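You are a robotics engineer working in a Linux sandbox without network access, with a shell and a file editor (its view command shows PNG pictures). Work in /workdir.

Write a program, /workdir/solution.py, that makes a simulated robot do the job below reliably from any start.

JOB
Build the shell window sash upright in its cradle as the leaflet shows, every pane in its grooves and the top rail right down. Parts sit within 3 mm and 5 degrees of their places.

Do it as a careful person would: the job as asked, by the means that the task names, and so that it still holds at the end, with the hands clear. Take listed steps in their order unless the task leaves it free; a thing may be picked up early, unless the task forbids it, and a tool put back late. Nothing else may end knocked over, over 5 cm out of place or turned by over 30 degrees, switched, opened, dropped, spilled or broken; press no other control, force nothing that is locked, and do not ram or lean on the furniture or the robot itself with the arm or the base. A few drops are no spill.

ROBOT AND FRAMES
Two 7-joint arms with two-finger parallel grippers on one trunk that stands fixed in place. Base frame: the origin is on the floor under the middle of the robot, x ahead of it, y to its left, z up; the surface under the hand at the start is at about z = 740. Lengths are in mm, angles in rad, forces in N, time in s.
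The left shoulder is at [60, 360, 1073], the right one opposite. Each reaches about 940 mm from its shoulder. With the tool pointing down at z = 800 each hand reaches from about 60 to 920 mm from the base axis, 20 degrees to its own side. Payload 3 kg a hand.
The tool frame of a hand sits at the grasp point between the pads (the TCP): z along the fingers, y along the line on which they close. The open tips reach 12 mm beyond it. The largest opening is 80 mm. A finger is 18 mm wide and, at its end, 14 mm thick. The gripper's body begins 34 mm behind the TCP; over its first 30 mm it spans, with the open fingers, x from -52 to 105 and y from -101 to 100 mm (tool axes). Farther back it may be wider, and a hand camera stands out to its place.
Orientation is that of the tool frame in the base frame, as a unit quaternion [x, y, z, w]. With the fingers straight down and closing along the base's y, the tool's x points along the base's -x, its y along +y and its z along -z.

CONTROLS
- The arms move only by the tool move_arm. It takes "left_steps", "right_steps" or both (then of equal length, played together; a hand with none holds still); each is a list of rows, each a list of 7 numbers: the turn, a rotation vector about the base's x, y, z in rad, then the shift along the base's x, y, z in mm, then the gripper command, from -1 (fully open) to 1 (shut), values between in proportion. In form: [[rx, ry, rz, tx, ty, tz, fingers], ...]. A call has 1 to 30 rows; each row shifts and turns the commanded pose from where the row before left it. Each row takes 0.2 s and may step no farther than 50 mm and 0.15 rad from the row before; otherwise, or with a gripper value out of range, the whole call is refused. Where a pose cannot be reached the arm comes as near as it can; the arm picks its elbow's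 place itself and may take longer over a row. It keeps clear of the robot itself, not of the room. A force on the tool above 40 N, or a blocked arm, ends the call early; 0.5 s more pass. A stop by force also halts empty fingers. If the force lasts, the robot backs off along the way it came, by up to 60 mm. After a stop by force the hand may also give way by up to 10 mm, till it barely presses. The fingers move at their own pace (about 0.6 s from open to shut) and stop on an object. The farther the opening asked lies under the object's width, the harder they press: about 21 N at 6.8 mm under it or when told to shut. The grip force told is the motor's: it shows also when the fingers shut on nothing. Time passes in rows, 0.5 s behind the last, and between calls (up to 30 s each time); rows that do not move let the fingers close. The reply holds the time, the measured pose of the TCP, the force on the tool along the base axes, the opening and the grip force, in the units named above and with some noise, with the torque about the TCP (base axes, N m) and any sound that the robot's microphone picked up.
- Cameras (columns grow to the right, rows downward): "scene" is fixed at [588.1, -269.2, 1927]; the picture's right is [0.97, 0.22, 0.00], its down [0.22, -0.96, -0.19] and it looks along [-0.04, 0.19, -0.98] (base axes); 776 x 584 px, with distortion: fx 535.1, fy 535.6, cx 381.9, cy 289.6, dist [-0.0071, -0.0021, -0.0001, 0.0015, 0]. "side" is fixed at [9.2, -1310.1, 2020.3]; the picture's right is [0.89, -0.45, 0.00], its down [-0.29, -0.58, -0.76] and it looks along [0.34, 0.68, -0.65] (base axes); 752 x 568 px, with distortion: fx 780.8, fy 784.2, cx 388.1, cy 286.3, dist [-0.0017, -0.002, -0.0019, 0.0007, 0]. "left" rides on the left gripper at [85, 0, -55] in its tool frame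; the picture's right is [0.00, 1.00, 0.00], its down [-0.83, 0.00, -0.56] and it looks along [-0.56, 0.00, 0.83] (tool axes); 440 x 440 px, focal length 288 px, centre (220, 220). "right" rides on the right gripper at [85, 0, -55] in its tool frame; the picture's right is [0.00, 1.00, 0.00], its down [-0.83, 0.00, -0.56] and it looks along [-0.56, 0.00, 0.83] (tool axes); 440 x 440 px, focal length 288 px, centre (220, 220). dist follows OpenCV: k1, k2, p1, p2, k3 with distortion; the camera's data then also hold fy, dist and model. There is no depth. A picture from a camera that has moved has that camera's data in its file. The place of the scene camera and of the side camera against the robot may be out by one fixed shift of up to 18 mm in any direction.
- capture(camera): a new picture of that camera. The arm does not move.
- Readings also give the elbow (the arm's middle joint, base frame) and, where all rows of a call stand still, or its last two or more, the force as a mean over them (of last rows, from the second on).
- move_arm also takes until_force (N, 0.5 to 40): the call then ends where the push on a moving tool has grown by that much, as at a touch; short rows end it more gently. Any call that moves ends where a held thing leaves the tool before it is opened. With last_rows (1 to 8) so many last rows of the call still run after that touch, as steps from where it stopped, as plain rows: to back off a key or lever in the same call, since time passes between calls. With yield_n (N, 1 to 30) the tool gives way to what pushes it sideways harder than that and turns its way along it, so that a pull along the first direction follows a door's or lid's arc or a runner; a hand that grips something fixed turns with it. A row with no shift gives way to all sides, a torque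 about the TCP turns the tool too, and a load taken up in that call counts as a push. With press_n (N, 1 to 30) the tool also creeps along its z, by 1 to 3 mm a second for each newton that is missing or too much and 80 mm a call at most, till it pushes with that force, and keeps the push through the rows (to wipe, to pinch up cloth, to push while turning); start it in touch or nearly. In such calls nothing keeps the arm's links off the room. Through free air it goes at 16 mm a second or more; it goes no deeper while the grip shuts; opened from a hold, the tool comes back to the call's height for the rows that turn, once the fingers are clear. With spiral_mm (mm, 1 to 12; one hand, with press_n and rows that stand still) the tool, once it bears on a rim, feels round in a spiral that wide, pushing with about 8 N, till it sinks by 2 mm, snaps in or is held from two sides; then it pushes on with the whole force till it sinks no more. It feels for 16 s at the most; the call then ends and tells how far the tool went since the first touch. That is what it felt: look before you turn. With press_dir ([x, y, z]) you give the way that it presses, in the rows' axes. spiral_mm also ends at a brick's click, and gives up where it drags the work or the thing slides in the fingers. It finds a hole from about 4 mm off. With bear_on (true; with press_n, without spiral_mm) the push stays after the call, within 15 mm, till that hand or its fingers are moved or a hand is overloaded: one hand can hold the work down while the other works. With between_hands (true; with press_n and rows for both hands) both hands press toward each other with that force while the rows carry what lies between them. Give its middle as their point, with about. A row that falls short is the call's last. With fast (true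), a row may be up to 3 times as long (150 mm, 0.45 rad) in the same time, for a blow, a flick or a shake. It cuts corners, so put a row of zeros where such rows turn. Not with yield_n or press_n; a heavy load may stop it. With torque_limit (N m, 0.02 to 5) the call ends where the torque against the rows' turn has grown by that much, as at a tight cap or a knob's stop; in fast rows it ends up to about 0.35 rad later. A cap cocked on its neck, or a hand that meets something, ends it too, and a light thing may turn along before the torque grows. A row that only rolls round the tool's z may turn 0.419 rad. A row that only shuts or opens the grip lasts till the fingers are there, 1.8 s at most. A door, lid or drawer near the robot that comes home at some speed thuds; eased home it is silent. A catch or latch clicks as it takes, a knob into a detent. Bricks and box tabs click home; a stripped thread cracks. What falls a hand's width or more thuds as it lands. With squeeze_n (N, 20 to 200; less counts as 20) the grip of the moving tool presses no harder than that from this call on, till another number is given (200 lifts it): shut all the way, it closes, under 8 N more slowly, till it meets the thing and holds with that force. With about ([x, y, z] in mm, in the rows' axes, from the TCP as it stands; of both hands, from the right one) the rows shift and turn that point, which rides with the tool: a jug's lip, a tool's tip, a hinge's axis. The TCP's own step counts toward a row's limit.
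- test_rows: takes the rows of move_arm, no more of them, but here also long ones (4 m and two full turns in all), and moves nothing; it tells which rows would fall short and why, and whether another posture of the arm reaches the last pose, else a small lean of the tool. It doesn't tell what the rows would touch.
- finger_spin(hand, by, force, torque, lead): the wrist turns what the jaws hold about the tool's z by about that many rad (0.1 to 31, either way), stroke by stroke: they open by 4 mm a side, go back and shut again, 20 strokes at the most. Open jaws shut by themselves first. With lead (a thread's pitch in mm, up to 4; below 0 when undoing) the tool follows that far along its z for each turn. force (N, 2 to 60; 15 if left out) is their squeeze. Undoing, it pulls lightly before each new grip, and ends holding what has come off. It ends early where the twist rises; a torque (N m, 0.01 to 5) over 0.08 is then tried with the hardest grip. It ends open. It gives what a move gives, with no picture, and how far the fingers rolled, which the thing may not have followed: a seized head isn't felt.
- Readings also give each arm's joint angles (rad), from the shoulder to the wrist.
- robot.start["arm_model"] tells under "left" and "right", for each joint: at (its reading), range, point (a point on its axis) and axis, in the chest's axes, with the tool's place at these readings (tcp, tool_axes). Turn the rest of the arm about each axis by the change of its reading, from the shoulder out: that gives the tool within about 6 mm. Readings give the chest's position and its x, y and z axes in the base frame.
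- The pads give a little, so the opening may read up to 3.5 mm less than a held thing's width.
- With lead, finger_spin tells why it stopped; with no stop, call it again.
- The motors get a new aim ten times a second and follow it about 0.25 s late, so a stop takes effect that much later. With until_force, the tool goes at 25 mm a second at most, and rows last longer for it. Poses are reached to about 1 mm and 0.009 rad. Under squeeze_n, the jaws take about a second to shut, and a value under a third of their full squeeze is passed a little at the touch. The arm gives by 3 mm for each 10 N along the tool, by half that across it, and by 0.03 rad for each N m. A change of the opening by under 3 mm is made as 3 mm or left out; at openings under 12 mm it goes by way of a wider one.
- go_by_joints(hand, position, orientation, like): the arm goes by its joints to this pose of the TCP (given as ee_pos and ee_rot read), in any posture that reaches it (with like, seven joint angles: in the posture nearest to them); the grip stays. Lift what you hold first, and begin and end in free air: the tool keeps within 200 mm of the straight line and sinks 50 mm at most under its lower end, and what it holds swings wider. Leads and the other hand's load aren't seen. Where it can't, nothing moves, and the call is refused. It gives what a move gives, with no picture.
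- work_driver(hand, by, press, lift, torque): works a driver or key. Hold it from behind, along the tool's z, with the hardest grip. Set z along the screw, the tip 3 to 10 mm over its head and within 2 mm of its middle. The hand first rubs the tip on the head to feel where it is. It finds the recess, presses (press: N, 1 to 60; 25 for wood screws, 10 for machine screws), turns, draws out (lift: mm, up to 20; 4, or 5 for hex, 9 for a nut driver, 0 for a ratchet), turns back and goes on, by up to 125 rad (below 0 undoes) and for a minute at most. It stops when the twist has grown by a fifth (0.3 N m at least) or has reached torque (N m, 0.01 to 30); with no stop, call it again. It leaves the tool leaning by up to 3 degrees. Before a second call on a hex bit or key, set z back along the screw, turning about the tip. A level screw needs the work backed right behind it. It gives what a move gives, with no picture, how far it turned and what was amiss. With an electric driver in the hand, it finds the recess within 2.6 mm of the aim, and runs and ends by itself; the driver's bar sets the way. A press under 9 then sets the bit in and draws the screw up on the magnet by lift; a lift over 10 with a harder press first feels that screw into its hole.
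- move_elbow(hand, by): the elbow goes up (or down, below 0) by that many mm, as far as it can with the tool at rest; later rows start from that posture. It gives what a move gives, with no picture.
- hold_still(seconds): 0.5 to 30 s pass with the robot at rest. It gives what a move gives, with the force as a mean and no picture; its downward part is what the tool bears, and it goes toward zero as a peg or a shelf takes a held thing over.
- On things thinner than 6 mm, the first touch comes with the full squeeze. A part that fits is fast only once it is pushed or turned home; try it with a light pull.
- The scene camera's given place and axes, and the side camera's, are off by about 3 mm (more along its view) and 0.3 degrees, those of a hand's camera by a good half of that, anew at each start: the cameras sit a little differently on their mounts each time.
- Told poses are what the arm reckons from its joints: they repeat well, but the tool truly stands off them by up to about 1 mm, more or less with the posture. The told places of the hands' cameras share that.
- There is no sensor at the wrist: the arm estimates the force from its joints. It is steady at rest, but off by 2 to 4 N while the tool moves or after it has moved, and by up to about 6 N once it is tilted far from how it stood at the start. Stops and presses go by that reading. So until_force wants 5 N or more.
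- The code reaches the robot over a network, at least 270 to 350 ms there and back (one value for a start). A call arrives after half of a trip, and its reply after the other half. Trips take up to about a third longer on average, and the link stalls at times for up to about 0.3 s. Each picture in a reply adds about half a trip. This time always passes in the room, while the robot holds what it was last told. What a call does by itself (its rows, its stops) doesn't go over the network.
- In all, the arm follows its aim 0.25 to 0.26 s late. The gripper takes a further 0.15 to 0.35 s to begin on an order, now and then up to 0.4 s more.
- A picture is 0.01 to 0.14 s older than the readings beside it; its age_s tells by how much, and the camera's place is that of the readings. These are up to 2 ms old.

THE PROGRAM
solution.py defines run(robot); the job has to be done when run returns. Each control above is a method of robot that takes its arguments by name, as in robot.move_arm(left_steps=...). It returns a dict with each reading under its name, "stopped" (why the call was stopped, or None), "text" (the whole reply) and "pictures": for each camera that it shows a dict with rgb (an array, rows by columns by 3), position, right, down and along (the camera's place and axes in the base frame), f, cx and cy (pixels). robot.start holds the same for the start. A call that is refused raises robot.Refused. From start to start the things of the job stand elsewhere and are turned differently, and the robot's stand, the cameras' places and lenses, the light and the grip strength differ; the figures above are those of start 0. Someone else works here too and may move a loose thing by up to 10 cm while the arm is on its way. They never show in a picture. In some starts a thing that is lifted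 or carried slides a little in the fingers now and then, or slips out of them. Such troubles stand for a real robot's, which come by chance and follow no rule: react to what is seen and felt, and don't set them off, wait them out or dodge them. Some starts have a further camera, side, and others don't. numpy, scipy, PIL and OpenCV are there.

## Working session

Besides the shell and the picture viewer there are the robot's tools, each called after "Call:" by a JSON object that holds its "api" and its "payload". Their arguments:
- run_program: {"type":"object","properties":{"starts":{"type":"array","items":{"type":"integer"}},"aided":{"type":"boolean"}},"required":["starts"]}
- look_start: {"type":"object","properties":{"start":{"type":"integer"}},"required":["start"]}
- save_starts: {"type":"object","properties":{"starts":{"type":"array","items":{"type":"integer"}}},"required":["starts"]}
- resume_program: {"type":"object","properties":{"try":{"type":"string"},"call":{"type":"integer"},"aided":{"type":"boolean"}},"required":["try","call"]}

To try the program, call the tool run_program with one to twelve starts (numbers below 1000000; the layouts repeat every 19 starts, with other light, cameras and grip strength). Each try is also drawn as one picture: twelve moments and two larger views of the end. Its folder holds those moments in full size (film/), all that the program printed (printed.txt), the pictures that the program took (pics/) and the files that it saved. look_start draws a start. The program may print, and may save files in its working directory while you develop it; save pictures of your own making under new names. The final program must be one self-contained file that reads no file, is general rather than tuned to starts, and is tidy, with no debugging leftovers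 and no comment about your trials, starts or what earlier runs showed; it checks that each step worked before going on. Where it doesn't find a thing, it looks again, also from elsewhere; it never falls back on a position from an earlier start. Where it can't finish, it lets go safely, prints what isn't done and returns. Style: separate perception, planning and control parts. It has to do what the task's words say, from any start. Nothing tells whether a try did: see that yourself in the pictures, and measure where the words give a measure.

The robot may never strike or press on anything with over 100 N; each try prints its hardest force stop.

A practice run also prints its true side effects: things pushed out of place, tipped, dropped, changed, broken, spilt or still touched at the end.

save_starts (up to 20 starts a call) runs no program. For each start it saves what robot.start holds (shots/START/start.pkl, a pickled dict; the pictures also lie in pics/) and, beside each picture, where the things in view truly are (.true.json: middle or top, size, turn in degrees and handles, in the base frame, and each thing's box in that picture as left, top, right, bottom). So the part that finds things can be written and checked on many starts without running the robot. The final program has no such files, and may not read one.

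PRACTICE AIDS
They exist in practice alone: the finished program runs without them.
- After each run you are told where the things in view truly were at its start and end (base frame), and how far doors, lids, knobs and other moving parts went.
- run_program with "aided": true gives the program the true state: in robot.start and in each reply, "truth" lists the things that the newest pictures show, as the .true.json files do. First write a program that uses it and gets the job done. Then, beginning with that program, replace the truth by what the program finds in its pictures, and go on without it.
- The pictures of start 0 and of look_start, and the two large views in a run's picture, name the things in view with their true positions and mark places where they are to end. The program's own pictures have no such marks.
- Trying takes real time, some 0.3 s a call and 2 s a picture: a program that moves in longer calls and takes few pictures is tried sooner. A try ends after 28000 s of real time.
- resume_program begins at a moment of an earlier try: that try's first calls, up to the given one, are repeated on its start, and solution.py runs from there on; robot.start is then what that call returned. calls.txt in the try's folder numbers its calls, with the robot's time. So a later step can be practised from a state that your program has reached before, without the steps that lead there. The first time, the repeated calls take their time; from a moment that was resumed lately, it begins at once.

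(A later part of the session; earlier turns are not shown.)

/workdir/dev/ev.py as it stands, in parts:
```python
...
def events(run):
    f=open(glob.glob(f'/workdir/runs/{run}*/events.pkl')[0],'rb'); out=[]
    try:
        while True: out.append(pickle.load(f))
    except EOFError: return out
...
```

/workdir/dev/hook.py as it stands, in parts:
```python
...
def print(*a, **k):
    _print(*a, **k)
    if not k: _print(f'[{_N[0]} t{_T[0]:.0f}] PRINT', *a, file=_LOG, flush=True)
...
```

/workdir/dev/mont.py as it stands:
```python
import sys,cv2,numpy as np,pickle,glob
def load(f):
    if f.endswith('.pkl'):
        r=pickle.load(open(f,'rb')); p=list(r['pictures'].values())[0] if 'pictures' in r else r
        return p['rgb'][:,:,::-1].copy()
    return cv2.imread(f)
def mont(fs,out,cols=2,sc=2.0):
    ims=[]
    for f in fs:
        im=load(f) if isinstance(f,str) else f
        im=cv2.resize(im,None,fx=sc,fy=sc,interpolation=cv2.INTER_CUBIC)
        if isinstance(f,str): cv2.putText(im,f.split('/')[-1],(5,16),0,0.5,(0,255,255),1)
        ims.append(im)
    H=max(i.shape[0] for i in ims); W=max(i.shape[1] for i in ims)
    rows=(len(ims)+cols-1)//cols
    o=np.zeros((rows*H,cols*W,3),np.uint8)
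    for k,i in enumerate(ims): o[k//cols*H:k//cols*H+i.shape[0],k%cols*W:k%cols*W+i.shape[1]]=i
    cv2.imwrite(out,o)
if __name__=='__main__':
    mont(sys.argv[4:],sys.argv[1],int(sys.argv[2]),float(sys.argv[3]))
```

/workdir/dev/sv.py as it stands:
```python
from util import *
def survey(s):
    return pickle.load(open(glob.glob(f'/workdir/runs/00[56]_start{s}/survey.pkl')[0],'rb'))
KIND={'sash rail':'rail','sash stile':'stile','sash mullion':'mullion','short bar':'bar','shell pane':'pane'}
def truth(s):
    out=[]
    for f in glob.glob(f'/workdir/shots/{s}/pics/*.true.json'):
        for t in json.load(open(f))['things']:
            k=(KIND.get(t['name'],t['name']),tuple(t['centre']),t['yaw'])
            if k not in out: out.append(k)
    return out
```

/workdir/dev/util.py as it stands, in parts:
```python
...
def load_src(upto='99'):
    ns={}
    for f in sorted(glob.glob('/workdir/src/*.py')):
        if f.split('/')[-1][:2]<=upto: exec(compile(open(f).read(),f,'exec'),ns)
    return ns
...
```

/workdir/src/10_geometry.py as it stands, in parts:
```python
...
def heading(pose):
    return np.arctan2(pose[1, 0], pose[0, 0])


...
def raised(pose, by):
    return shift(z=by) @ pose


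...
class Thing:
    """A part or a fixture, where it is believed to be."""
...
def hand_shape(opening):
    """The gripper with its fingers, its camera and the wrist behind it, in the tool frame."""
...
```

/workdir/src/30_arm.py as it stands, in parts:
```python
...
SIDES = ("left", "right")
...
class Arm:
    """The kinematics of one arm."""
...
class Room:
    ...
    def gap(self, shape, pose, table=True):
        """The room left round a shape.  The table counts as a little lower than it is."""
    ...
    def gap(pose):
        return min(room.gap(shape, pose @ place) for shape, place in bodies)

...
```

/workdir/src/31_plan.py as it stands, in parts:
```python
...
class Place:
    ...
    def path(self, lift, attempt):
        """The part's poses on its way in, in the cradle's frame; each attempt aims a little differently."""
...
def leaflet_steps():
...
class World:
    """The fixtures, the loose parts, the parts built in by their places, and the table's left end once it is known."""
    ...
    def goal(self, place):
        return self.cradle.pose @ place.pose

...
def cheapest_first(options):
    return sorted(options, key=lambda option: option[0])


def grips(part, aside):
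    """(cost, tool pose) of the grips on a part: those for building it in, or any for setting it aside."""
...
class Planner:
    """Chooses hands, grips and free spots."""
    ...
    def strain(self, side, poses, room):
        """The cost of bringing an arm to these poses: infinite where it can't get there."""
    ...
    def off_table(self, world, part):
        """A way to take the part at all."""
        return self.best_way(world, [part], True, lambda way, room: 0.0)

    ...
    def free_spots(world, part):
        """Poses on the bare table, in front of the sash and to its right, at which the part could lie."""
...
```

```bash
cd /workdir/dev; cat lg.sh; grep -v ' fit ' ../runs/023_start61/log.txt | cut -c1-260 | tail -90
```

```text
#!/bin/bash
# lg.sh RUN FROM TO [all]
f=$(ls -d /workdir/runs/*$1)/log.txt
if [ -n "$4" ]; then cat $f; else grep -v " fit align_view\| fit height_by\| watch \| fit fit_held " $f; fi | grep -v "} hardest press\|fit look_closer.*0.00/0" | awk -F'[][ ]' -v a=$2 -v b=$3 '!/^\[/ || ($2>=a && $2<=b)' | cut -c1-${W:-175}
[20 t61] stock rack[623. 308. 740.] rail[719.   4. 754.] rail[544.  -8. 755.] stile[ 370. -306.  753.] stile[ 587. -367.  753.] mullion[ 801. -346.  748.] mullion[ 723. -358.  748.] mullion[ 657. -306.  748.] bar[ 889. -272.  747.] bar[801. 257. 747.] bar[780.
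[20 t61] == bottom rail right from [544.4  -8.2 754.6] tilt 0 cost 5.0 lift 0.0 open 52 cpu 29 wall 184
[25 t75]  feel 9 [ 0.2 -0.4 -0.1] [ 0.   0.2 -0.1] F [-0.3, -0.5, 1.8]
[26 t77]  fingers 26.1 26.2
[29 t85]  watch (array([238.2,   4. , 993.7]), np.float64(0.0))
[31 t89]  feel 12 [ 0.1 -0.6  1.9] [ 0.  -0.1 -0.1] F [-1.2, -2.7, 4.2]
[34 t93]  height bottom rail 0.2
[34 t93] == aside rail to [387.9 -33.1 754. ] right from [719.5   4.1 754.5] tilt 0 cost 2.1 lift 0.0 open 40 cpu 31 wall 267
[39 t106]  feel 9 [-0.3  0.5  0.3] [0.2 0.1 0.1] F [0.0, -1.6, 1.2]
[40 t107]  fingers 26.1 26.5
[42 t114]  feel 8 [0.1 0.2 0.9] [ 0.1 -0.1 -0. ] F [0.1, -3.2, 4.4]
[44 t117] == aside bar to [492.9 -68.1 747. ] left from [779.7  89.4 747.2] tilt 0 cost 0.0 lift 0.0 open 46 cpu 31 wall 322
[48 t126]  feel 9 [-0.4 -0.4  0.1] [-0.2  0.   0.1] F [0.4, 1.3, 0.2]
[49 t128]  fingers 19.4 25.7
[52 t141] move_arm {'until_force': 8} stopped in row 10 (left hand): the force on the tool changed by as much as was asked; the commanded pose now l
[52 t141]  feel 8 [ 0.3 -0.1  3. ] [ 0.1  0.2 -0.2] F [0.6, 1.7, 0.6]
[53 t142]  feel 8 [ 0.3 -0.1  3.1] [ 0.1 -0.4  0.2] F [0.5, 2.7, 6.5]
[55 t146] == stile 1 right from [ 587.4 -367.1  753.3] tilt 45 cost 0.5 lift 0.0 open 52 cpu 32 wall 398
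[60 t160]  feel 9 [ 0.4 -0.4  0.7] [-0.3  0.1 -0.3] F [-2.3, -0.2, 0.5]
[61 t161]  fingers 26.1 26.3
[64 t172]  watch (array([330.4, 160.7, 948.6]), np.float64(-0.0))
[66 t176]  feel 12 [ 0.  -0.3  1.2] [ 0.1  0.  -0. ] F [0.5, -0.5, 4.3]
[69 t178]  height stile 1 0.0
[69 t178] == stile 2 left from [ 370.1 -306.   752.8] tilt 45 cost 1.6 lift 0.0 open 52 cpu 33 wall 491
[75 t198]  feel 9 [-0.2  0.1  0.4] [0.  0.  0.2] F [-2.0, 0.4, 2.3]
[76 t200]  fingers 0.0 20.6
[78 t203] PRINT the fingers closed amiss at a stile
[82 t219] stock rack[623. 308. 740.] mullion[ 801. -346.  748.] mullion[ 724. -359.  748.] mullion[ 658. -307.  748.] bar[ 889. -272.  747.] bar[801. 257. 747.] bar[467.  28. 747.] rail[389. -33. 754.] bar[494. -68. 747.] stile[ 333. -368.  753.] missing []
[82 t219] == stile 2 left from [ 333.3 -368.1  753. ] tilt 45 cost 1.5 lift 0.0 open 52 cpu 35 wall 568
[83 t223] PRINT no clear route for the left hand
[85 t225] stock rack[623. 308. 740.] mullion[ 801. -346.  748.] mullion[ 724. -359.  748.] mullion[ 658. -307.  748.] bar[ 889. -272.  747.] bar[801. 257. 747.] bar[467.  28. 747.] rail[388. -33. 754.] bar[493. -67. 747.] stile[ 333. -368.  753.] missing []
[85 t225] == stile 2 left from [ 332.9 -368.1  753. ] tilt 33 cost 5.0 lift 0.0 open 52 cpu 36 wall 581
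[86 t228] PRINT no clear route for the left hand
[88 t230] stock rack[623. 308. 740.] mullion[ 801. -346.  748.] mullion[ 724. -359.  748.] mullion[ 658. -308.  748.] bar[ 889. -272.  747.] bar[801. 257. 747.] bar[467.  28. 747.] rail[389. -33. 754.] bar[493. -67. 747.] stile[ 333. -368.  753.] missing []
[88 t230] == stile 2 left from [ 332.9 -368.2  753. ] tilt 45 cost 6.5 lift 0.0 open 52 cpu 37 wall 591
[89 t234] PRINT no clear route for the left hand
[91 t236] stock rack[623. 308. 740.] mullion[ 801. -346.  748.] mullion[ 724. -359.  748.] mullion[ 658. -307.  748.] bar[ 889. -272.  747.] bar[801. 257. 747.] bar[467.  28. 747.] rail[389. -33. 754.] bar[494. -67. 747.] stile[ 333. -368.  753.] missing []
[91 t236] == stile 2 left from [ 333.1 -367.9  753.1] tilt 33 cost 10.0 lift 0.0 open 52 cpu 38 wall 603
[92 t239] PRINT no clear route for the left hand
[94 t241] stock rack[623. 308. 740.] mullion[ 801. -346.  748.] mullion[ 724. -359.  748.] mullion[ 657. -307.  748.] bar[ 889. -272.  747.] bar[801. 257. 747.] bar[467.  28. 747.] rail[389. -33. 754.] bar[494. -68. 747.] stile[ 333. -368.  753.] missing []
[94 t241] == stile 2 left from [ 332.9 -368.   753.1] tilt 45 cost 11.5 lift 0.0 open 52 cpu 38 wall 614
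[95 t244] PRINT no clear route for the left hand
[97 t246] stock rack[623. 308. 740.] mullion[ 801. -346.  748.] mullion[ 724. -359.  748.] mullion[ 658. -307.  748.] bar[ 889. -272.  747.] bar[801. 257. 747.] bar[467.  28. 747.] rail[389. -33. 754.] bar[493. -68. 747.] stile[ 333. -368.  753.] missing []
[97 t246] == stile 2 left from [ 333.1 -367.9  753.1] tilt 33 cost 15.0 lift 0.0 open 52 cpu 39 wall 625
[98 t250] PRINT no clear route for the left hand
[100 t252] stock rack[623. 308. 740.] mullion[ 801. -346.  748.] mullion[ 724. -359.  748.] mullion[ 658. -307.  748.] bar[ 889. -272.  747.] bar[801. 257. 747.] bar[467.  28. 747.] rail[389. -33. 754.] bar[493. -67. 747.] stile[ 333. -368.  753.] missing []
[100 t252] == stile 2 left from [ 333.1 -368.   753.1] tilt 45 cost 16.5 lift 0.0 open 52 cpu 40 wall 636
[101 t255] PRINT no clear route for the left hand
[103 t257] stock rack[623. 308. 740.] mullion[ 801. -346.  748.] mullion[ 724. -359.  748.] mullion[ 658. -307.  748.] bar[ 889. -272.  747.] bar[801. 257. 747.] bar[467.  28. 747.] rail[388. -33. 754.] bar[493. -67. 747.] stile[ 333. -368.  753.] missing []
[103 t257] == stile 2 left from [ 332.8 -368.2  753.1] tilt 33 cost 20.0 lift 0.0 open 52 cpu 41 wall 646
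[104 t260] PRINT no clear route for the left hand
[106 t263] stock rack[623. 308. 740.] mullion[ 801. -346.  748.] mullion[ 724. -359.  748.] mullion[ 658. -307.  748.] bar[ 889. -272.  747.] bar[801. 257. 747.] bar[467.  28. 747.] rail[388. -33. 754.] bar[494. -67. 747.] stile[ 333. -368.  753.] missing []
[106 t263] == stile 2 left from [ 333.  -368.1  753.1] tilt 45 cost 21.5 lift 0.0 open 52 cpu 42 wall 656
[107 t266] PRINT no clear route for the left hand
[109 t268] stock rack[623. 308. 740.] mullion[ 801. -346.  748.] mullion[ 724. -359.  748.] mullion[ 658. -307.  748.] bar[ 889. -272.  747.] bar[801. 257. 747.] bar[467.  28. 747.] rail[389. -33. 754.] bar[494. -67. 747.] stile[ 333. -368.  753.] missing []
[109 t268] == stile 2 left from [ 333.1 -368.1  753.2] tilt 33 cost 25.0 lift 0.0 open 52 cpu 43 wall 666
[110 t271] PRINT no clear route for the left hand
[112 t273] stock rack[623. 308. 740.] mullion[ 801. -346.  748.] mullion[ 724. -359.  748.] mullion[ 658. -307.  748.] bar[ 889. -272.  747.] bar[801. 257. 747.] bar[467.  28. 747.] rail[389. -33. 754.] bar[494. -67. 747.] stile[ 333. -368.  753.] missing []
[112 t273] == stile 2 left from [ 333.1 -368.   753.2] tilt 45 cost 26.5 lift 0.0 open 52 cpu 44 wall 676
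[113 t277] PRINT no clear route for the left hand
[115 t279] stock rack[623. 308. 740.] mullion[ 801. -346.  748.] mullion[ 724. -359.  748.] mullion[ 658. -307.  748.] bar[ 889. -272.  747.] bar[801. 257. 747.] bar[467.  28. 747.] rail[388. -33. 754.] bar[494. -67. 747.] stile[ 333. -368.  753.] missing []
[115 t279] == stile 2 left from [ 333.  -368.1  753.2] tilt 33 cost 30.0 lift 0.0 open 52 cpu 45 wall 685
[116 t282] PRINT no clear route for the left hand
[118 t284] stock rack[623. 308. 740.] mullion[ 801. -346.  748.] mullion[ 724. -359.  748.] mullion[ 658. -307.  748.] bar[ 889. -272.  747.] bar[801. 257. 747.] bar[467.  28. 747.] rail[389. -33. 754.] bar[494. -67. 747.] stile[ 333. -368.  753.] missing []
[118 t284] == stile 2 left from [ 333.1 -368.1  753.2] tilt 45 cost 31.5 lift 0.0 open 52 cpu 45 wall 696
[119 t288] PRINT no clear route for the left hand
[121 t290] stock rack[623. 308. 740.] mullion[ 801. -346.  748.] mullion[ 724. -359.  748.] mullion[ 658. -307.  748.] bar[ 889. -272.  747.] bar[801. 257. 747.] bar[467.  28. 747.] rail[389. -33. 754.] bar[494. -67. 747.] stile[ 333. -368.  753.] missing []
[121 t290] == stile 2 left from [ 333.3 -367.8  753.2] tilt 33 cost 35.0 lift 0.0 open 52 cpu 46 wall 706
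[124 t305] move_arm {} left hand out of reach, approached as far as the arm can: row 16 (row 16: the arm would meet the other arm; sh
[124 t305] PRINT the left arm was stopped: out of reach
[125 t307] move_arm {} left hand out of reach, approached as far as the arm can: row 1 (row 1: the arm would meet the other arm; shor
[125 t307] PRINT the left arm was stopped: out of reach
[126 t309] move_arm {} left hand out of reach, approached as far as the arm can: row 1 (row 1: the arm would meet the other arm; shor
[126 t309] PRINT the left arm was stopped: out of reach
[127 t311] move_arm {} left hand out of reach, approached as far as the arm can: row 1 (row 1: the arm would meet the other arm; shor
[127 t311] PRINT the left arm was stopped: out of reach
[128 t313] move_arm {} left hand out of reach, approached as far as the arm can: row 1 (row 1: the arm would meet the other arm; shor
[128 t313] PRINT the left arm was stopped: out of reach
[128 t313] SETBACK the stile could not be dealt with
[128 t313] PRINT Giving up: the stile could not be dealt with
[129 t314] move_arm {} left hand out of reach, approached as far as the arm can: row 1 (row 1: the arm would meet the other arm; shor
[129 t314] PRINT the left arm was stopped: out of reach
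[130 t316] move_arm {} left hand out of reach, approached as far as the arm can: row 1 (row 1: the arm would meet the other arm; shor
[130 t316] PRINT the left arm was stopped: out of reach
[130 t316] PRINT Not done: stile 2, mullion 1, mullion 2, mullion 3, lower pane 1, lower pane 2, lower pane 3, lower pane 4, short bar 1, short bar 2, short bar 3, short bar 4, upper pane 1, upper pane 2, upper pane 3, upper pane 4, top rail
[130 t316] end wall 764
```

```bash
cd /workdir/dev; grep -E '==|stock|SETB|PRINT' ../runs/023_start64/log.txt | cut -c1-330
```

```text
[21 t68] stock rack[611. 272. 740.] rail[703. -90. 754.] rail[566. -96. 755.] mullion[ 380. -314.  748.] mullion[ 708. -441.  748.] stile[ 521. -433.  753.] stile[ 605. -404.  753.] mullion[ 816. -441.  748.] bar[ 830. -226.  747.] bar[ 753. -206.  747.] bar[840.  53. 747.] missing ['bar']
[39 t128] stock rack[611. 272. 740.] rail[566. -96. 754.] rail[704. -90. 753.] mullion[ 380. -315.  748.] mullion[ 708. -441.  747.] stile[ 522. -434.  752.] stile[ 606. -404.  752.] mullion[ 817. -441.  748.] bar[ 831. -226.  746.] bar[ 754. -207.  746.] bar[858. 156. 747.] bar[840.  53. 747.] missing []
[39 t128] == bottom rail right from [566.2 -96.5 753.6] tilt 0 cost 9.4 lift 0.0 open 52 cpu 70 wall 343
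[54 t162] == aside bar to [491.1 -99.6 747. ] right from [ 830.7 -226.1  746.4] tilt 20 cost 10.5 lift 0.0 open 80 cpu 169 wall 524
[64 t219] == aside bar to [421.1 -99.6 747. ] left from [839.8  53.  747.2] tilt 20 cost 10.0 lift 0.0 open 80 cpu 269 wall 733
[75 t278] == stile 1 right from [ 521.8 -433.8  752.4] tilt 45 cost 2.1 lift 0.0 open 52 cpu 365 wall 914
[90 t347] == aside stile to [ 526.1 -414.6  753. ] right from [ 605.6 -403.7  752.1] tilt 0 cost 0.3 lift 0.0 open 52 cpu 369 wall 1072
[102 t388] == stile 2 left from [ 526.1 -414.6  753. ] tilt 33 cost 5.2 lift 0.0 open 52 cpu 370 wall 1174
[121 t446] == mullion 1 right from [ 380.2 -314.5  748.1] tilt 45 cost 0.0 lift 0.0 open 46 cpu 469 wall 1456
[137 t517] == mullion 2 right from [ 708.  -441.4  747. ] tilt 45 cost 2.7 lift 0.0 open 46 cpu 472 wall 1714
[154 t566] == aside mullion to [ 561.1 -449.6  748. ] right from [ 817.1 -441.2  747.6] tilt 0 cost 0.7 lift 0.0 open 46 cpu 475 wall 1886
[165 t596] == mullion 3 right from [ 561.1 -449.6  748. ] tilt 45 cost 5.1 lift 10.0 open 46 cpu 475 wall 1956
[180 t632] == lower pane 1 left from [516.7 275.7 779. ] tilt 0 cost 18.8 lift 70.0 open 26 cpu 478 wall 2087
[195 t672] == lower pane 2 left from [559.6 353.7 779. ] tilt 0 cost 18.8 lift 70.0 open 26 cpu 480 wall 2235
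[211 t713] == lower pane 3 left from [564.5 248.5 779. ] tilt 0 cost 18.8 lift 70.0 open 26 cpu 482 wall 2380
[228 t762] == lower pane 4 right from [613.9 221.  779. ] tilt 10 cost 18.3 lift 64.0 open 26 cpu 485 wall 2541
[245 t818] == short bar 1 right from [421.1 -99.6 747. ] tilt 0 cost 13.3 lift 53.0 open 46 cpu 487 wall 2675
[261 t862] == short bar 2 left from [491.1 -99.6 747. ] tilt 0 cost 13.3 lift 53.0 open 46 cpu 489 wall 2775
[281 t912] == aside bar to [491.1 -99.6 747. ] right from [ 753.8 -206.6  746.2] tilt 10 cost 6.8 lift 0.0 open 80 cpu 492 wall 2903
[283 t923] PRINT no clear route for the right hand
[285 t948] stock rack[610. 274. 740.] rail[704. -90. 753.] bar[ 754. -206.  746.] bar[856. 157. 747.] missing []
[285 t948] == aside bar to [491.1 -99.6 747. ] right from [ 753.8 -206.   746.3] tilt 10 cost 8.4 lift 0.0 open 80 cpu 514 wall 2983
[297 t987] == short bar 3 left from [491.1 -99.6 747. ] tilt 0 cost 13.3 lift 53.0 open 46 cpu 517 wall 3060
[312 t1024] == aside bar to [491.1 -99.6 747. ] left from [856.2 156.8 747.2] tilt 30 cost 8.3 lift 0.0 open 46 cpu 520 wall 3164
[323 t1059] == short bar 4 right from [491.1 -99.6 747. ] tilt 0 cost 13.3 lift 53.0 open 46 cpu 520 wall 3250
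[337 t1094] == upper pane 1 left from [607.9 326.3 779. ] tilt 0 cost 1.3 lift 0.0 open 26 cpu 522 wall 3343
[354 t1137] == upper pane 2 left from [657.8 295.9 779. ] tilt 0 cost 1.3 lift 0.0 open 26 cpu 525 wall 3511
[371 t1182] == upper pane 3 left from [662.5 192.4 779. ] tilt 0 cost 1.3 lift 0.0 open 26 cpu 527 wall 3718
[388 t1226] == upper pane 4 left from [706.2 269.9 779. ] tilt 10 cost 8.9 lift 0.0 open 26 cpu 530 wall 3924
[420 t1331] stock rack[612. 271. 740.] rail[704. -89. 753.] missing []
[435 t1388] stock rack[612. 271. 740.] rail[704. -90. 753.] missing []
[435 t1388] PRINT Giving up: no part can be brought to the place of the top rail
[437 t1424] PRINT Not done: top rail
```

View /workdir/runs/023_start61/film.png

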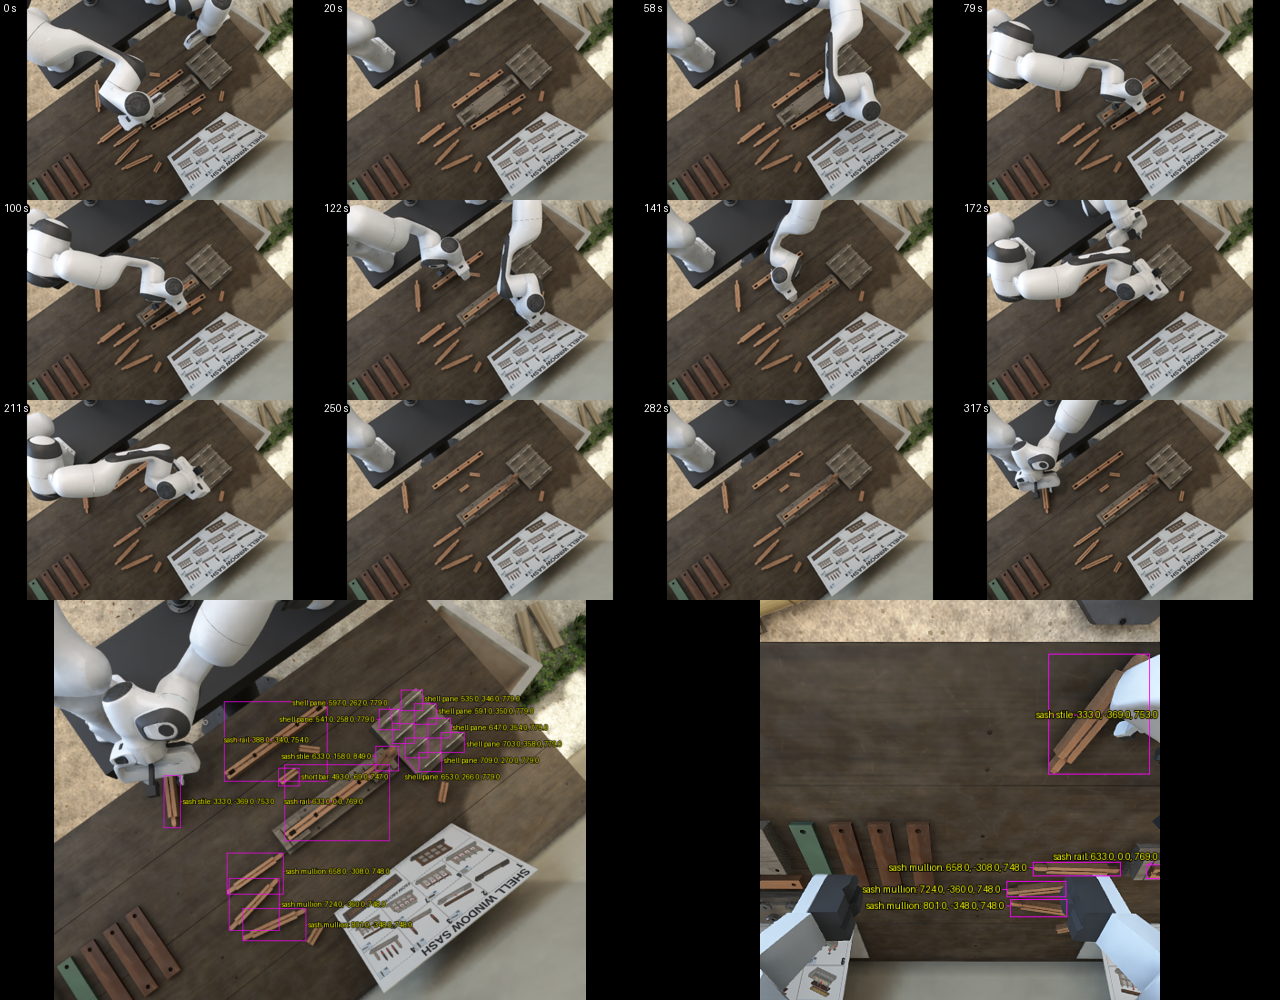

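```bash
cd /workdir/dev; cat p1.py; cat p8.py; cat util.py | head -60; cat ev.py; ls -la ../runs/023_start6{1,4}; grep 'would meet' ../runs/023_start61/calls.txt | head -3 | cut -c1-600
```

```text
from sv import *
import time
S=load_src(); globals().update(S)
np.set_printoptions(precision=0,suppress=True,linewidth=200)
def load_world(s):
    fx,W=pickle.load(open(f'/workdir/dev/world_{s}.pkl','rb')); fx={k:Thing(k,spot_of(v)) for k,v in fx.items()}
    fx['margin']=Thing('margin',fx['cradle'].pose)
    loose=[Thing(k,shift(*c)@turn(z=deg(y))) for k,c,y in truth(s) if k in('rail','stile','mullion')]
    loose+=[Thing(k,raised(spot_of(p),7)) for k,p in W if k=='bar']
    if s==5: loose.append(Thing('bar',shift(745,-187,747)@turn(z=deg(17))))
    loose+=[Thing('pane',fx['rack'].pose@r) for r in RACK_SLOTS]
    return World(fx,loose)
def desc(w):
    t=np.degrees(np.arccos(min(1,-w.take[2,2])))
    return f"{(w.place.name.replace(' ','')[0]+w.place.name[-1]) if w.place else ('DRAG' if w.drags else '>')+w.part.kind+str(w.goal[:2,3])}:{w.side[0]}{t:.0f}c{w.cost-w.lift/4:.0f}"+(f'^{w.lift:.0f}' if w.lift else '')
def dry(s,world=None,brief=False):
    st=pickle.load(open(f'/workdir/shots/{s}/start.pkl','rb')); arms={h:Arm(st,h) for h in SIDES}; P=Planner(arms); world=world or load_world(s); steps=leaflet_steps(); out=[]; t=time.time(); slow=0
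    def do(w):
        arm=arms[w.side]; park=arm.rest; look=raised(w.take,LOOK_RISE)
        r1=find_route(arm,arm.posture(park),park,[look,w.take],world.room(),[(hand_shape(w.opening),np.eye(4))],world.lane)
        hov=w.hover
        r2=w.drags or find_route(arm,arm.posture(w.take),w.take,[hov,w.put],world.room([w.part]),[(hand_shape(round(w.width)),np.eye(4)),(w.part.shape,w.in_hand)],world.lane)
        if r2 is None:
            B=[(hand_shape(round(w.width)),np.eye(4)),(w.part.shape,w.in_hand)]; R=world.room([w.part])
            out.append(f"(park {find_route(arm,arm.posture(w.take),w.take,[park],R,B,world.lane) is not None} {find_route(arm,arm.posture(park),park,[hov,w.put],R,B,world.lane) is not None})")
        w.part.pose=w.goal
        if w.place: world.loose.remove(w.part); world.built[w.place]=w.part
        up=raised(w.put,70)
        r3=find_route(arm,arm.posture(up),up,[park],world.room(),[(hand_shape(round(min(80,w.width+12))),np.eye(4))],world.lane)
        bad=''.join(f'!R{k}' for k,r in enumerate((r1,r2,r3)) if r is None)
        if bad or not brief or not w.place: out.append(desc(w)+bad)
    for i,places in enumerate(steps):
        for k in range(16):
            todo=[p for p in places if p not in world.built]
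            if not todo: break
            t0=time.time()
            w=P.clearing(world,steps[i:]) if i in(1,2) and todo==places else None
            w=w or P.next_way(world,todo); slow=max(slow,time.time()-t0)
            if not w: out.append('FAIL '+todo[0].name); world=world.later(todo,world.loose); break
            do(w)
        else: out.append('LOOP')
    print(s,f'{time.time()-t:.0f}s/{slow:.0f}',' '.join(out),flush=True)
if __name__=='__main__':
  for s in map(int,sys.argv[2:]): dry(s,brief=sys.argv[1]=='b')
from ev import *
import time
S=load_src('31'); globals().update(S)
np.set_printoptions(precision=0,suppress=True,linewidth=200)
r,n=sys.argv[1],int(sys.argv[2])
E=events(r); start=E[0][2]; st=[e[2] for e in E if e[1]=='state' and e[0]==n][0]
pl=Planner({s:Arm(start,s) for s in SIDES}); steps=leaflet_steps(); P={p.name:p for s in steps for p in s}
w=World({k:Thing(k,p) for k,p in st['fixtures'].items()},[Thing(*x) for x in st['loose']],end=st['end'])
for n in st['built']: w.built[P[n]]=Thing(P[n].kind,w.goal(P[n]))
print('rack',w.rack.centre,np.degrees(heading(w.rack.pose)),'cradle',w.cradle.centre)
for i in range(14):
    empty=[p for p in steps[5] if p not in w.built]; t0=time.time()
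    if not empty: break
    way=pl.next_way(w,empty)
    if way is None: print('STUCK',[(t.centre,t.racked) for t in w.loose if t.kind=='pane']); break
    if way.place: print('build',way.part.centre,way.side,f'{way.cost:.0f}'); w.loose.remove(way.part); w.built[way.place]=Thing('pane',w.goal(way.place))
    else: print('drag',way.part.centre,way.side,f'tilt {np.degrees(np.arccos(-way.take[2,2])):.0f}',way.goal[:3,3],f'{time.time()-t0:.0f}s'); way.part.pose=facing_out(way.goal)
import pickle,glob,numpy as np,cv2,sys,json
sys.path.insert(0,'/workdir/dev')
from mont import mont
def load_src(upto='99'):
    ns={}
    for f in sorted(glob.glob('/workdir/src/*.py')):
        if f.split('/')[-1][:2]<=upto: exec(compile(open(f).read(),f,'exec'),ns)
    return ns
def cap(run,n):
    r=pickle.load(open(glob.glob(f'/workdir/runs/{run}*/cap_{n:03d}*')[0],'rb')); return list(r['pictures'].values())[0]
def overlay(S,view,items,sc=2,screens=()):
    im=cv2.resize(view.rgb[:,:,::-1].astype('u1'),None,fx=sc,fy=sc,interpolation=cv2.INTER_CUBIC)
    for shape,pose in items:
        p=S['Probes'](shape,pose,view,list(screens)+[i for i in items if i[1] is not pose],4)
        if not p.count: continue
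        miss,w=S['match_edges']([p])
        for q,m,ww in zip(p.pixels,miss,w):
            c=(0,255,0) if ww>0 and abs(m)<0.9 else (0,0,255)
            cv2.circle(im,tuple(np.rint(((q+0.5)*sc-0.5)*16).astype(int)),12,c,-1,cv2.LINE_AA,4)
    return im
from util import *
def events(run):
    f=open(glob.glob(f'/workdir/runs/{run}*/events.pkl')[0],'rb'); out=[]
    try:
        while True: out.append(pickle.load(f))
    except EOFError: return out
def pic(E,n):
    return next(list(e[4]['pictures'].values())[0] for e in E if e[0]==n and e[1]=='call')
def crop(S,p,point,half=60,sc=4):
    v=S['View'](p); c=v.project(np.array(point,float)); 
    M=np.array([[sc,0,half*sc-c[0]*sc],[0,sc,half*sc-c[1]*sc]]); im=cv2.warpAffine(p['rgb'][:,:,::-1].copy(),M,(2*half*sc,2*half*sc),flags=cv2.INTER_CUBIC)
    return im[::-1,::-1].copy() if p['down'][2]>0 else im
../runs/023_start61:
total 24432
drwxr-xr-x  4 agent agent     4096 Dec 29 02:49 .
drwxr-xr-x 74 agent agent     4096 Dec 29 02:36 ..
-rw-r--r--  1 agent agent     2558 Jan  1  1970 calls.txt
-rw-r--r--  1 agent agent 23351792 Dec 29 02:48 events.pkl
drwxr-xr-x  2 agent agent     4096 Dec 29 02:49 film
-rw-r--r--  1 agent agent  1502444 Jan  1  1970 film.png
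-rw-r--r--  1 agent agent    12556 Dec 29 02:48 log.txt
drwxr-xr-x  2 agent agent     4096 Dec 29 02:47 pics
-rw-r--r--  1 agent agent     1008 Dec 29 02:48 printed.txt
-rw-r--r--  1 agent agent   116865 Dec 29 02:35 solution.py

../runs/023_start64:
total 68356
drwxr-xr-x  4 agent agent     4096 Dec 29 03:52 .
drwxr-xr-x 74 agent agent     4096 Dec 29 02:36 ..
-rw-r--r--  1 agent agent     9144 Jan  1  1970 calls.txt
-rw-r--r--  1 agent agent 68256204 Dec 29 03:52 events.pkl
drwxr-xr-x  2 agent agent     4096 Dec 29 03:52 film
-rw-r--r--  1 agent agent  1536314 Jan  1  1970 film.png
-rw-r--r--  1 agent agent    26477 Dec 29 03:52 log.txt
drwxr-xr-x  2 agent agent    12288 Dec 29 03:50 pics
-rw-r--r--  1 agent agent      116 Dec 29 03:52 printed.txt
-rw-r--r--  1 agent agent   116865 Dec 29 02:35 solution.py
```

```bash
cd /workdir/dev; cat > st.py <<'E'
from ev import *
import time
S=load_src('40'); globals().update(S)
np.set_printoptions(precision=1,suppress=True,linewidth=200)
def state(r,n):
    import os
    c=f'/tmp/st_{r}.pkl'
    if not os.path.exists(c):
        E=events(r); start={k:v for k,v in E[0][2].items() if k!='pictures'}
        pickle.dump((start,[e for e in E if e[1]=='state'],[(e[0],e[2],e[3],{k:v for k,v in e[4].items() if k!='pictures'}) for e in E if e[1]=='call']),open(c,'wb'))
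    start,sts,calls=pickle.load(open(c,'rb'))
    st=[e[2] for e in sts if e[0]==n][0]
    pl=Planner({s:Arm(start,s) for s in SIDES}); steps=leaflet_steps(); P={p.name:p for s in steps for p in s}
    w=World({k:Thing(k,p) for k,p in st['fixtures'].items()},[Thing(*x) for x in st['loose']],end=st['end'])
    for n in st['built']: w.built[P[n]]=Thing(P[n].kind,w.goal(P[n]))
    return pl,w,steps,calls
E
cat > g1.py <<'E'
from st import *
pl,w,steps,calls=state('023_start64',54)
for k,t in w.fixtures.items(): print(k,t.centre,np.degrees(heading(t.pose)))
for t in w.loose: print(t.kind,t.centre,np.degrees(heading(t.pose)))
rail=[t for t in w.loose if t.kind=='rail'][0]
t0=time.time(); way=pl.off_table(w,rail); print('off',way and (way.cost,way.side,way.opening),time.time()-t0)
room=w.room()
for cost,take in cheapest_first(grips(rail,True))[:16]:
    print(cost,take[:3,3],[round(min(room.gap(hand_shape(o),raised(take,by)) for by in (0,15,35)),1) for o in (52,40,34)],[pl.strain(s,[take],room) for s in SIDES])
print([p[:2,3] for p in itertools.islice(pl.free_spots(w,rail),10)])
E
OMP_NUM_THREADS=1 python g1.py
cat > g2.py <<'E'
from st import *
pl,w,steps,calls=state('023_start61',121)
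for n,name,k,r in calls:
    if n in (123,124,125): print(n,name,r['text'][:1500]); print()
E
python g2.py
```

```text
leaflet [ 874.7 -123.   740. ] -1.1016940511003497
cradle [631.1 -99.6 740. ] 90.04769007068619
rack [611.4 272.1 740. ] 60.14710340604328
margin [631.1 -99.6 740. ] 90.04769007068619
pane [662.4 192.1 779. ] 60.14710340604328
pane [613.8 220.  779. ] 60.14710340604328
pane [565.2 247.9 779. ] 60.14710340604328
pane [516.7 275.7 779. ] 60.14710340604328
pane [706.2 268.4 779. ] 60.14710340604328
pane [657.6 296.3 779. ] 60.14710340604328
pane [609.  324.2 779. ] 60.14710340604328
pane [560.5 352.1 779. ] 60.14710340604328
rail [704.  -90.4 752.7] 93.026979080313
mullion [ 380.2 -314.5  748.1] 90.41675268755564
mullion [ 708.  -441.4  747. ] 91.06802643682342
stile [ 521.8 -433.8  752.4] 102.68266248196406
stile [ 605.6 -403.7  752.1] 97.56235698561572
mullion [ 817.1 -441.2  747.6] 130.69774837721116
bar [ 830.7 -226.1  746.4] 53.901868920370724
bar [ 753.8 -206.6  746.2] 90.34303912176
bar [858.3 156.1 747.2] 102.36816980507672
bar [839.8  53.  747.2] 102.34569139336062
off None 2.206361770629883
0.0 [704.  -90.4 755.7] [np.float64(-4.6), np.float64(-3.8), np.float64(-1.0)] [inf, 0.0]
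0.0 [704.  -90.4 755.7] [np.float64(-4.6), np.float64(-3.8), np.float64(-1.0)] [np.float64(1.0349258825475327), np.float64(2.8508410523872856)]
2.0 [704.  -90.4 755.7] [np.float64(-4.6), np.float64(-3.8), np.float64(-1.0)] [inf, 0.0]
2.0 [704.  -90.4 755.7] [np.float64(-4.6), np.float64(-3.8), np.float64(-1.0)] [inf, 0.0]
2.0 [704.  -90.4 755.7] [np.float64(-4.6), np.float64(-3.8), np.float64(-1.0)] [inf, 0.0]
2.0 [704.  -90.4 755.7] [np.float64(-4.6), np.float64(-3.8), np.float64(-1.0)] [0.0, inf]
2.5 [703.  -70.5 755.7] [np.float64(-3.6), np.float64(-4.7), np.float64(-1.8)] [inf, 0.0]
2.5 [ 705.1 -110.4  755.7] [np.float64(-5.7), np.float64(-2.8), np.float64(0.2)] [inf, np.float64(2.524276658243882)]
2.5 [ 705.1 -110.4  755.7] [np.float64(-5.7), np.float64(-2.8), np.float64(0.2)] [inf, 0.0]
2.5 [703.  -70.5 755.7] [np.float64(-3.6), np.float64(-4.7), np.float64(-1.8)] [0.0, np.float64(3.1711635154650373)]
4.0 [704.  -90.4 769.7] [np.float64(2.5), np.float64(2.5), np.float64(2.5)] [inf, 0.0]
4.0 [704.  -90.4 769.7] [np.float64(2.5), np.float64(2.5), np.float64(2.5)] [np.float64(0.6524285570452161), np.float64(2.85083157168041)]
4.0 [704.  -90.4 755.7] [np.float64(-4.6), np.float64(-3.8), np.float64(-2.0)] [np.float64(2.2953334696578462), 0.0]
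4.0 [704.  -90.4 755.7] [np.float64(-4.6), np.float64(-3.8), np.float64(-2.3)] [inf, 0.0]
4.0 [704.  -90.4 755.7] [np.float64(-4.6), np.float64(-3.8), np.float64(-2.3)] [inf, 0.0]
4.0 [704.  -90.4 755.7] [np.float64(-4.6), np.float64(-3.8), np.float64(-2.0)] [0.0, inf]
[array([ 456.1, -134.6]), array([456.1, -64.6]), array([491.1, -99.6]), array([456.1, -99.6]), array([491.1, -29.6]), array([526.1, -64.6]), array([456.1,   5.4]), array([491.1, -64.6]), array([386.1,   5.4]), array([456.1, -29.6])]
123 move_arm time: 300.5
left_ee_pos: [465.6, -259.1, 1080.0]
left_ee_rot: [0.963, -0.073, 0.257, 0.02]
left_ft_force: [-1.0, 3.1, -1.0]
left_wrist_torque: [-0.31, 0.01, -0.11]
left_grip_width: 51.9
left_grip_force: 0.1
left_joint angles: [0.44, 0.585, 0.822, 1.51, -0.988, 1.087, -1.749]
left_elbow: [234.0, 211.0, 1305.9]
right_ee_pos: [300.2, -560.0, 1080.4]
right_ee_rot: [-0.001, 1.0, 0.0, 0.0]
right_ft_force: [0.1, 0.5, 1.6]
right_wrist_torque: [0.01, 0.17, -0.02]
right_grip_width: 80.0
right_grip_force: 0.2
right_joint angles: [-0.709, -0.773, 0.014, 2.733, 0.01, 1.182, -0.705]
right_elbow: [-62.1, -254.1, 1356.9]
left joints allow a turn about the tool's z of: [1.92, -4.014]
chest position: [-0.1, -0.0, 1073.2]
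chest axes: [[1.0, 0.0, 0.0001], [0.0, 1.0, -0.0001], [-0.0001, 0.0001, 1.0]]

124 move_arm time: 304.6
left_ee_pos: [331.5, -340.2, 841.9]
left_ee_rot: [0.931, -0.23, 0.277, 0.068]
left_ft_force: [-2.0, 1.2, -0.1]
left_wrist_torque: [0.0, -0.15, 0.1]
left_grip_width: 51.9
left_grip_force: 0.1
left_joint angles: [0.754, 0.909, 0.613, 1.56, -1.415, 0.764, -1.48]
left_elbow: [239.0, 125.9, 1213.9]
left hand out of reach, approached as far as the arm can: row 16 (row 16: the arm would meet the other arm; short by 17.0 mm and 0.0 rad)
right_ee_pos: [300.0, -560.0, 1080.4]
right_ee_rot: [0.0, 1.0, 0.001, -0.001]
right_ft_force: [-0.5, 0.3, 1.6]
right_wrist_torque: [0.11, 0.22, 0.01]
right_grip_width: 80.0
right_grip_force: 0.1
right_joint angles: [-0.709, -0.773, 0.012, 2.733, 0.01, 1.183, -0.705]
right_elbow: [-62.1, -254.1, 1356.9]
left joints allow a turn about the tool's z of: [2.094, -3.491]
chest position: [-0.1, -0.1, 1073.2]
chest axes: [[1.0, 0.0, 0.0], [0.0, 1.0, 0.0], [0.0, 0.0, 1.0]]

125 move_arm time: 306.6
left_ee_pos: [331.6, -340.5, 844.0]
left_ee_rot: [0.931, -0.23, 0.276, 0.069]
left_ft_force: [-1.5, 1.9, 0.0]
left_wrist_torque: [-0.01, -0.02, -0.14]
left_grip_width: 51.9
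left_grip_force: 0.1
left_joint angles: [0.752, 0.906, 0.616, 1.56, -1.41, 0.766, -1.484]
left_elbow: [238.9, 126.9, 1214.9]
left hand out of reach, approached as far as the arm can: row 1 (row 1: the arm would meet the other arm; short by 18.0 mm and 0.0 rad)
right_ee_pos: [300.1, -559.9, 1080.3]
right_ee_rot: [0.0, 1.0, 0.001, 0.0]
right_ft_force: [-0.5, 0.4, 1.7]
right_wrist_torque: [0.12, 0.23, 0.01]
right_grip_width: 80.0
right_grip_force: 0.0
right_joint angles: [-0.709, -0.773, 0.012, 2.733, 0.01, 1.183, -0.705]
right_elbow: [-62.1, -254.1, 1356.9]
left joints allow a turn about the tool's z of: [2.094, -2.443]
chest position: [-0.0, -0.1, 1073.2]
chest axes: [[1.0, 0.0, 0.0], [0.0, 1.0, 0.0], [0.0, 0.0, 1.0]]
```

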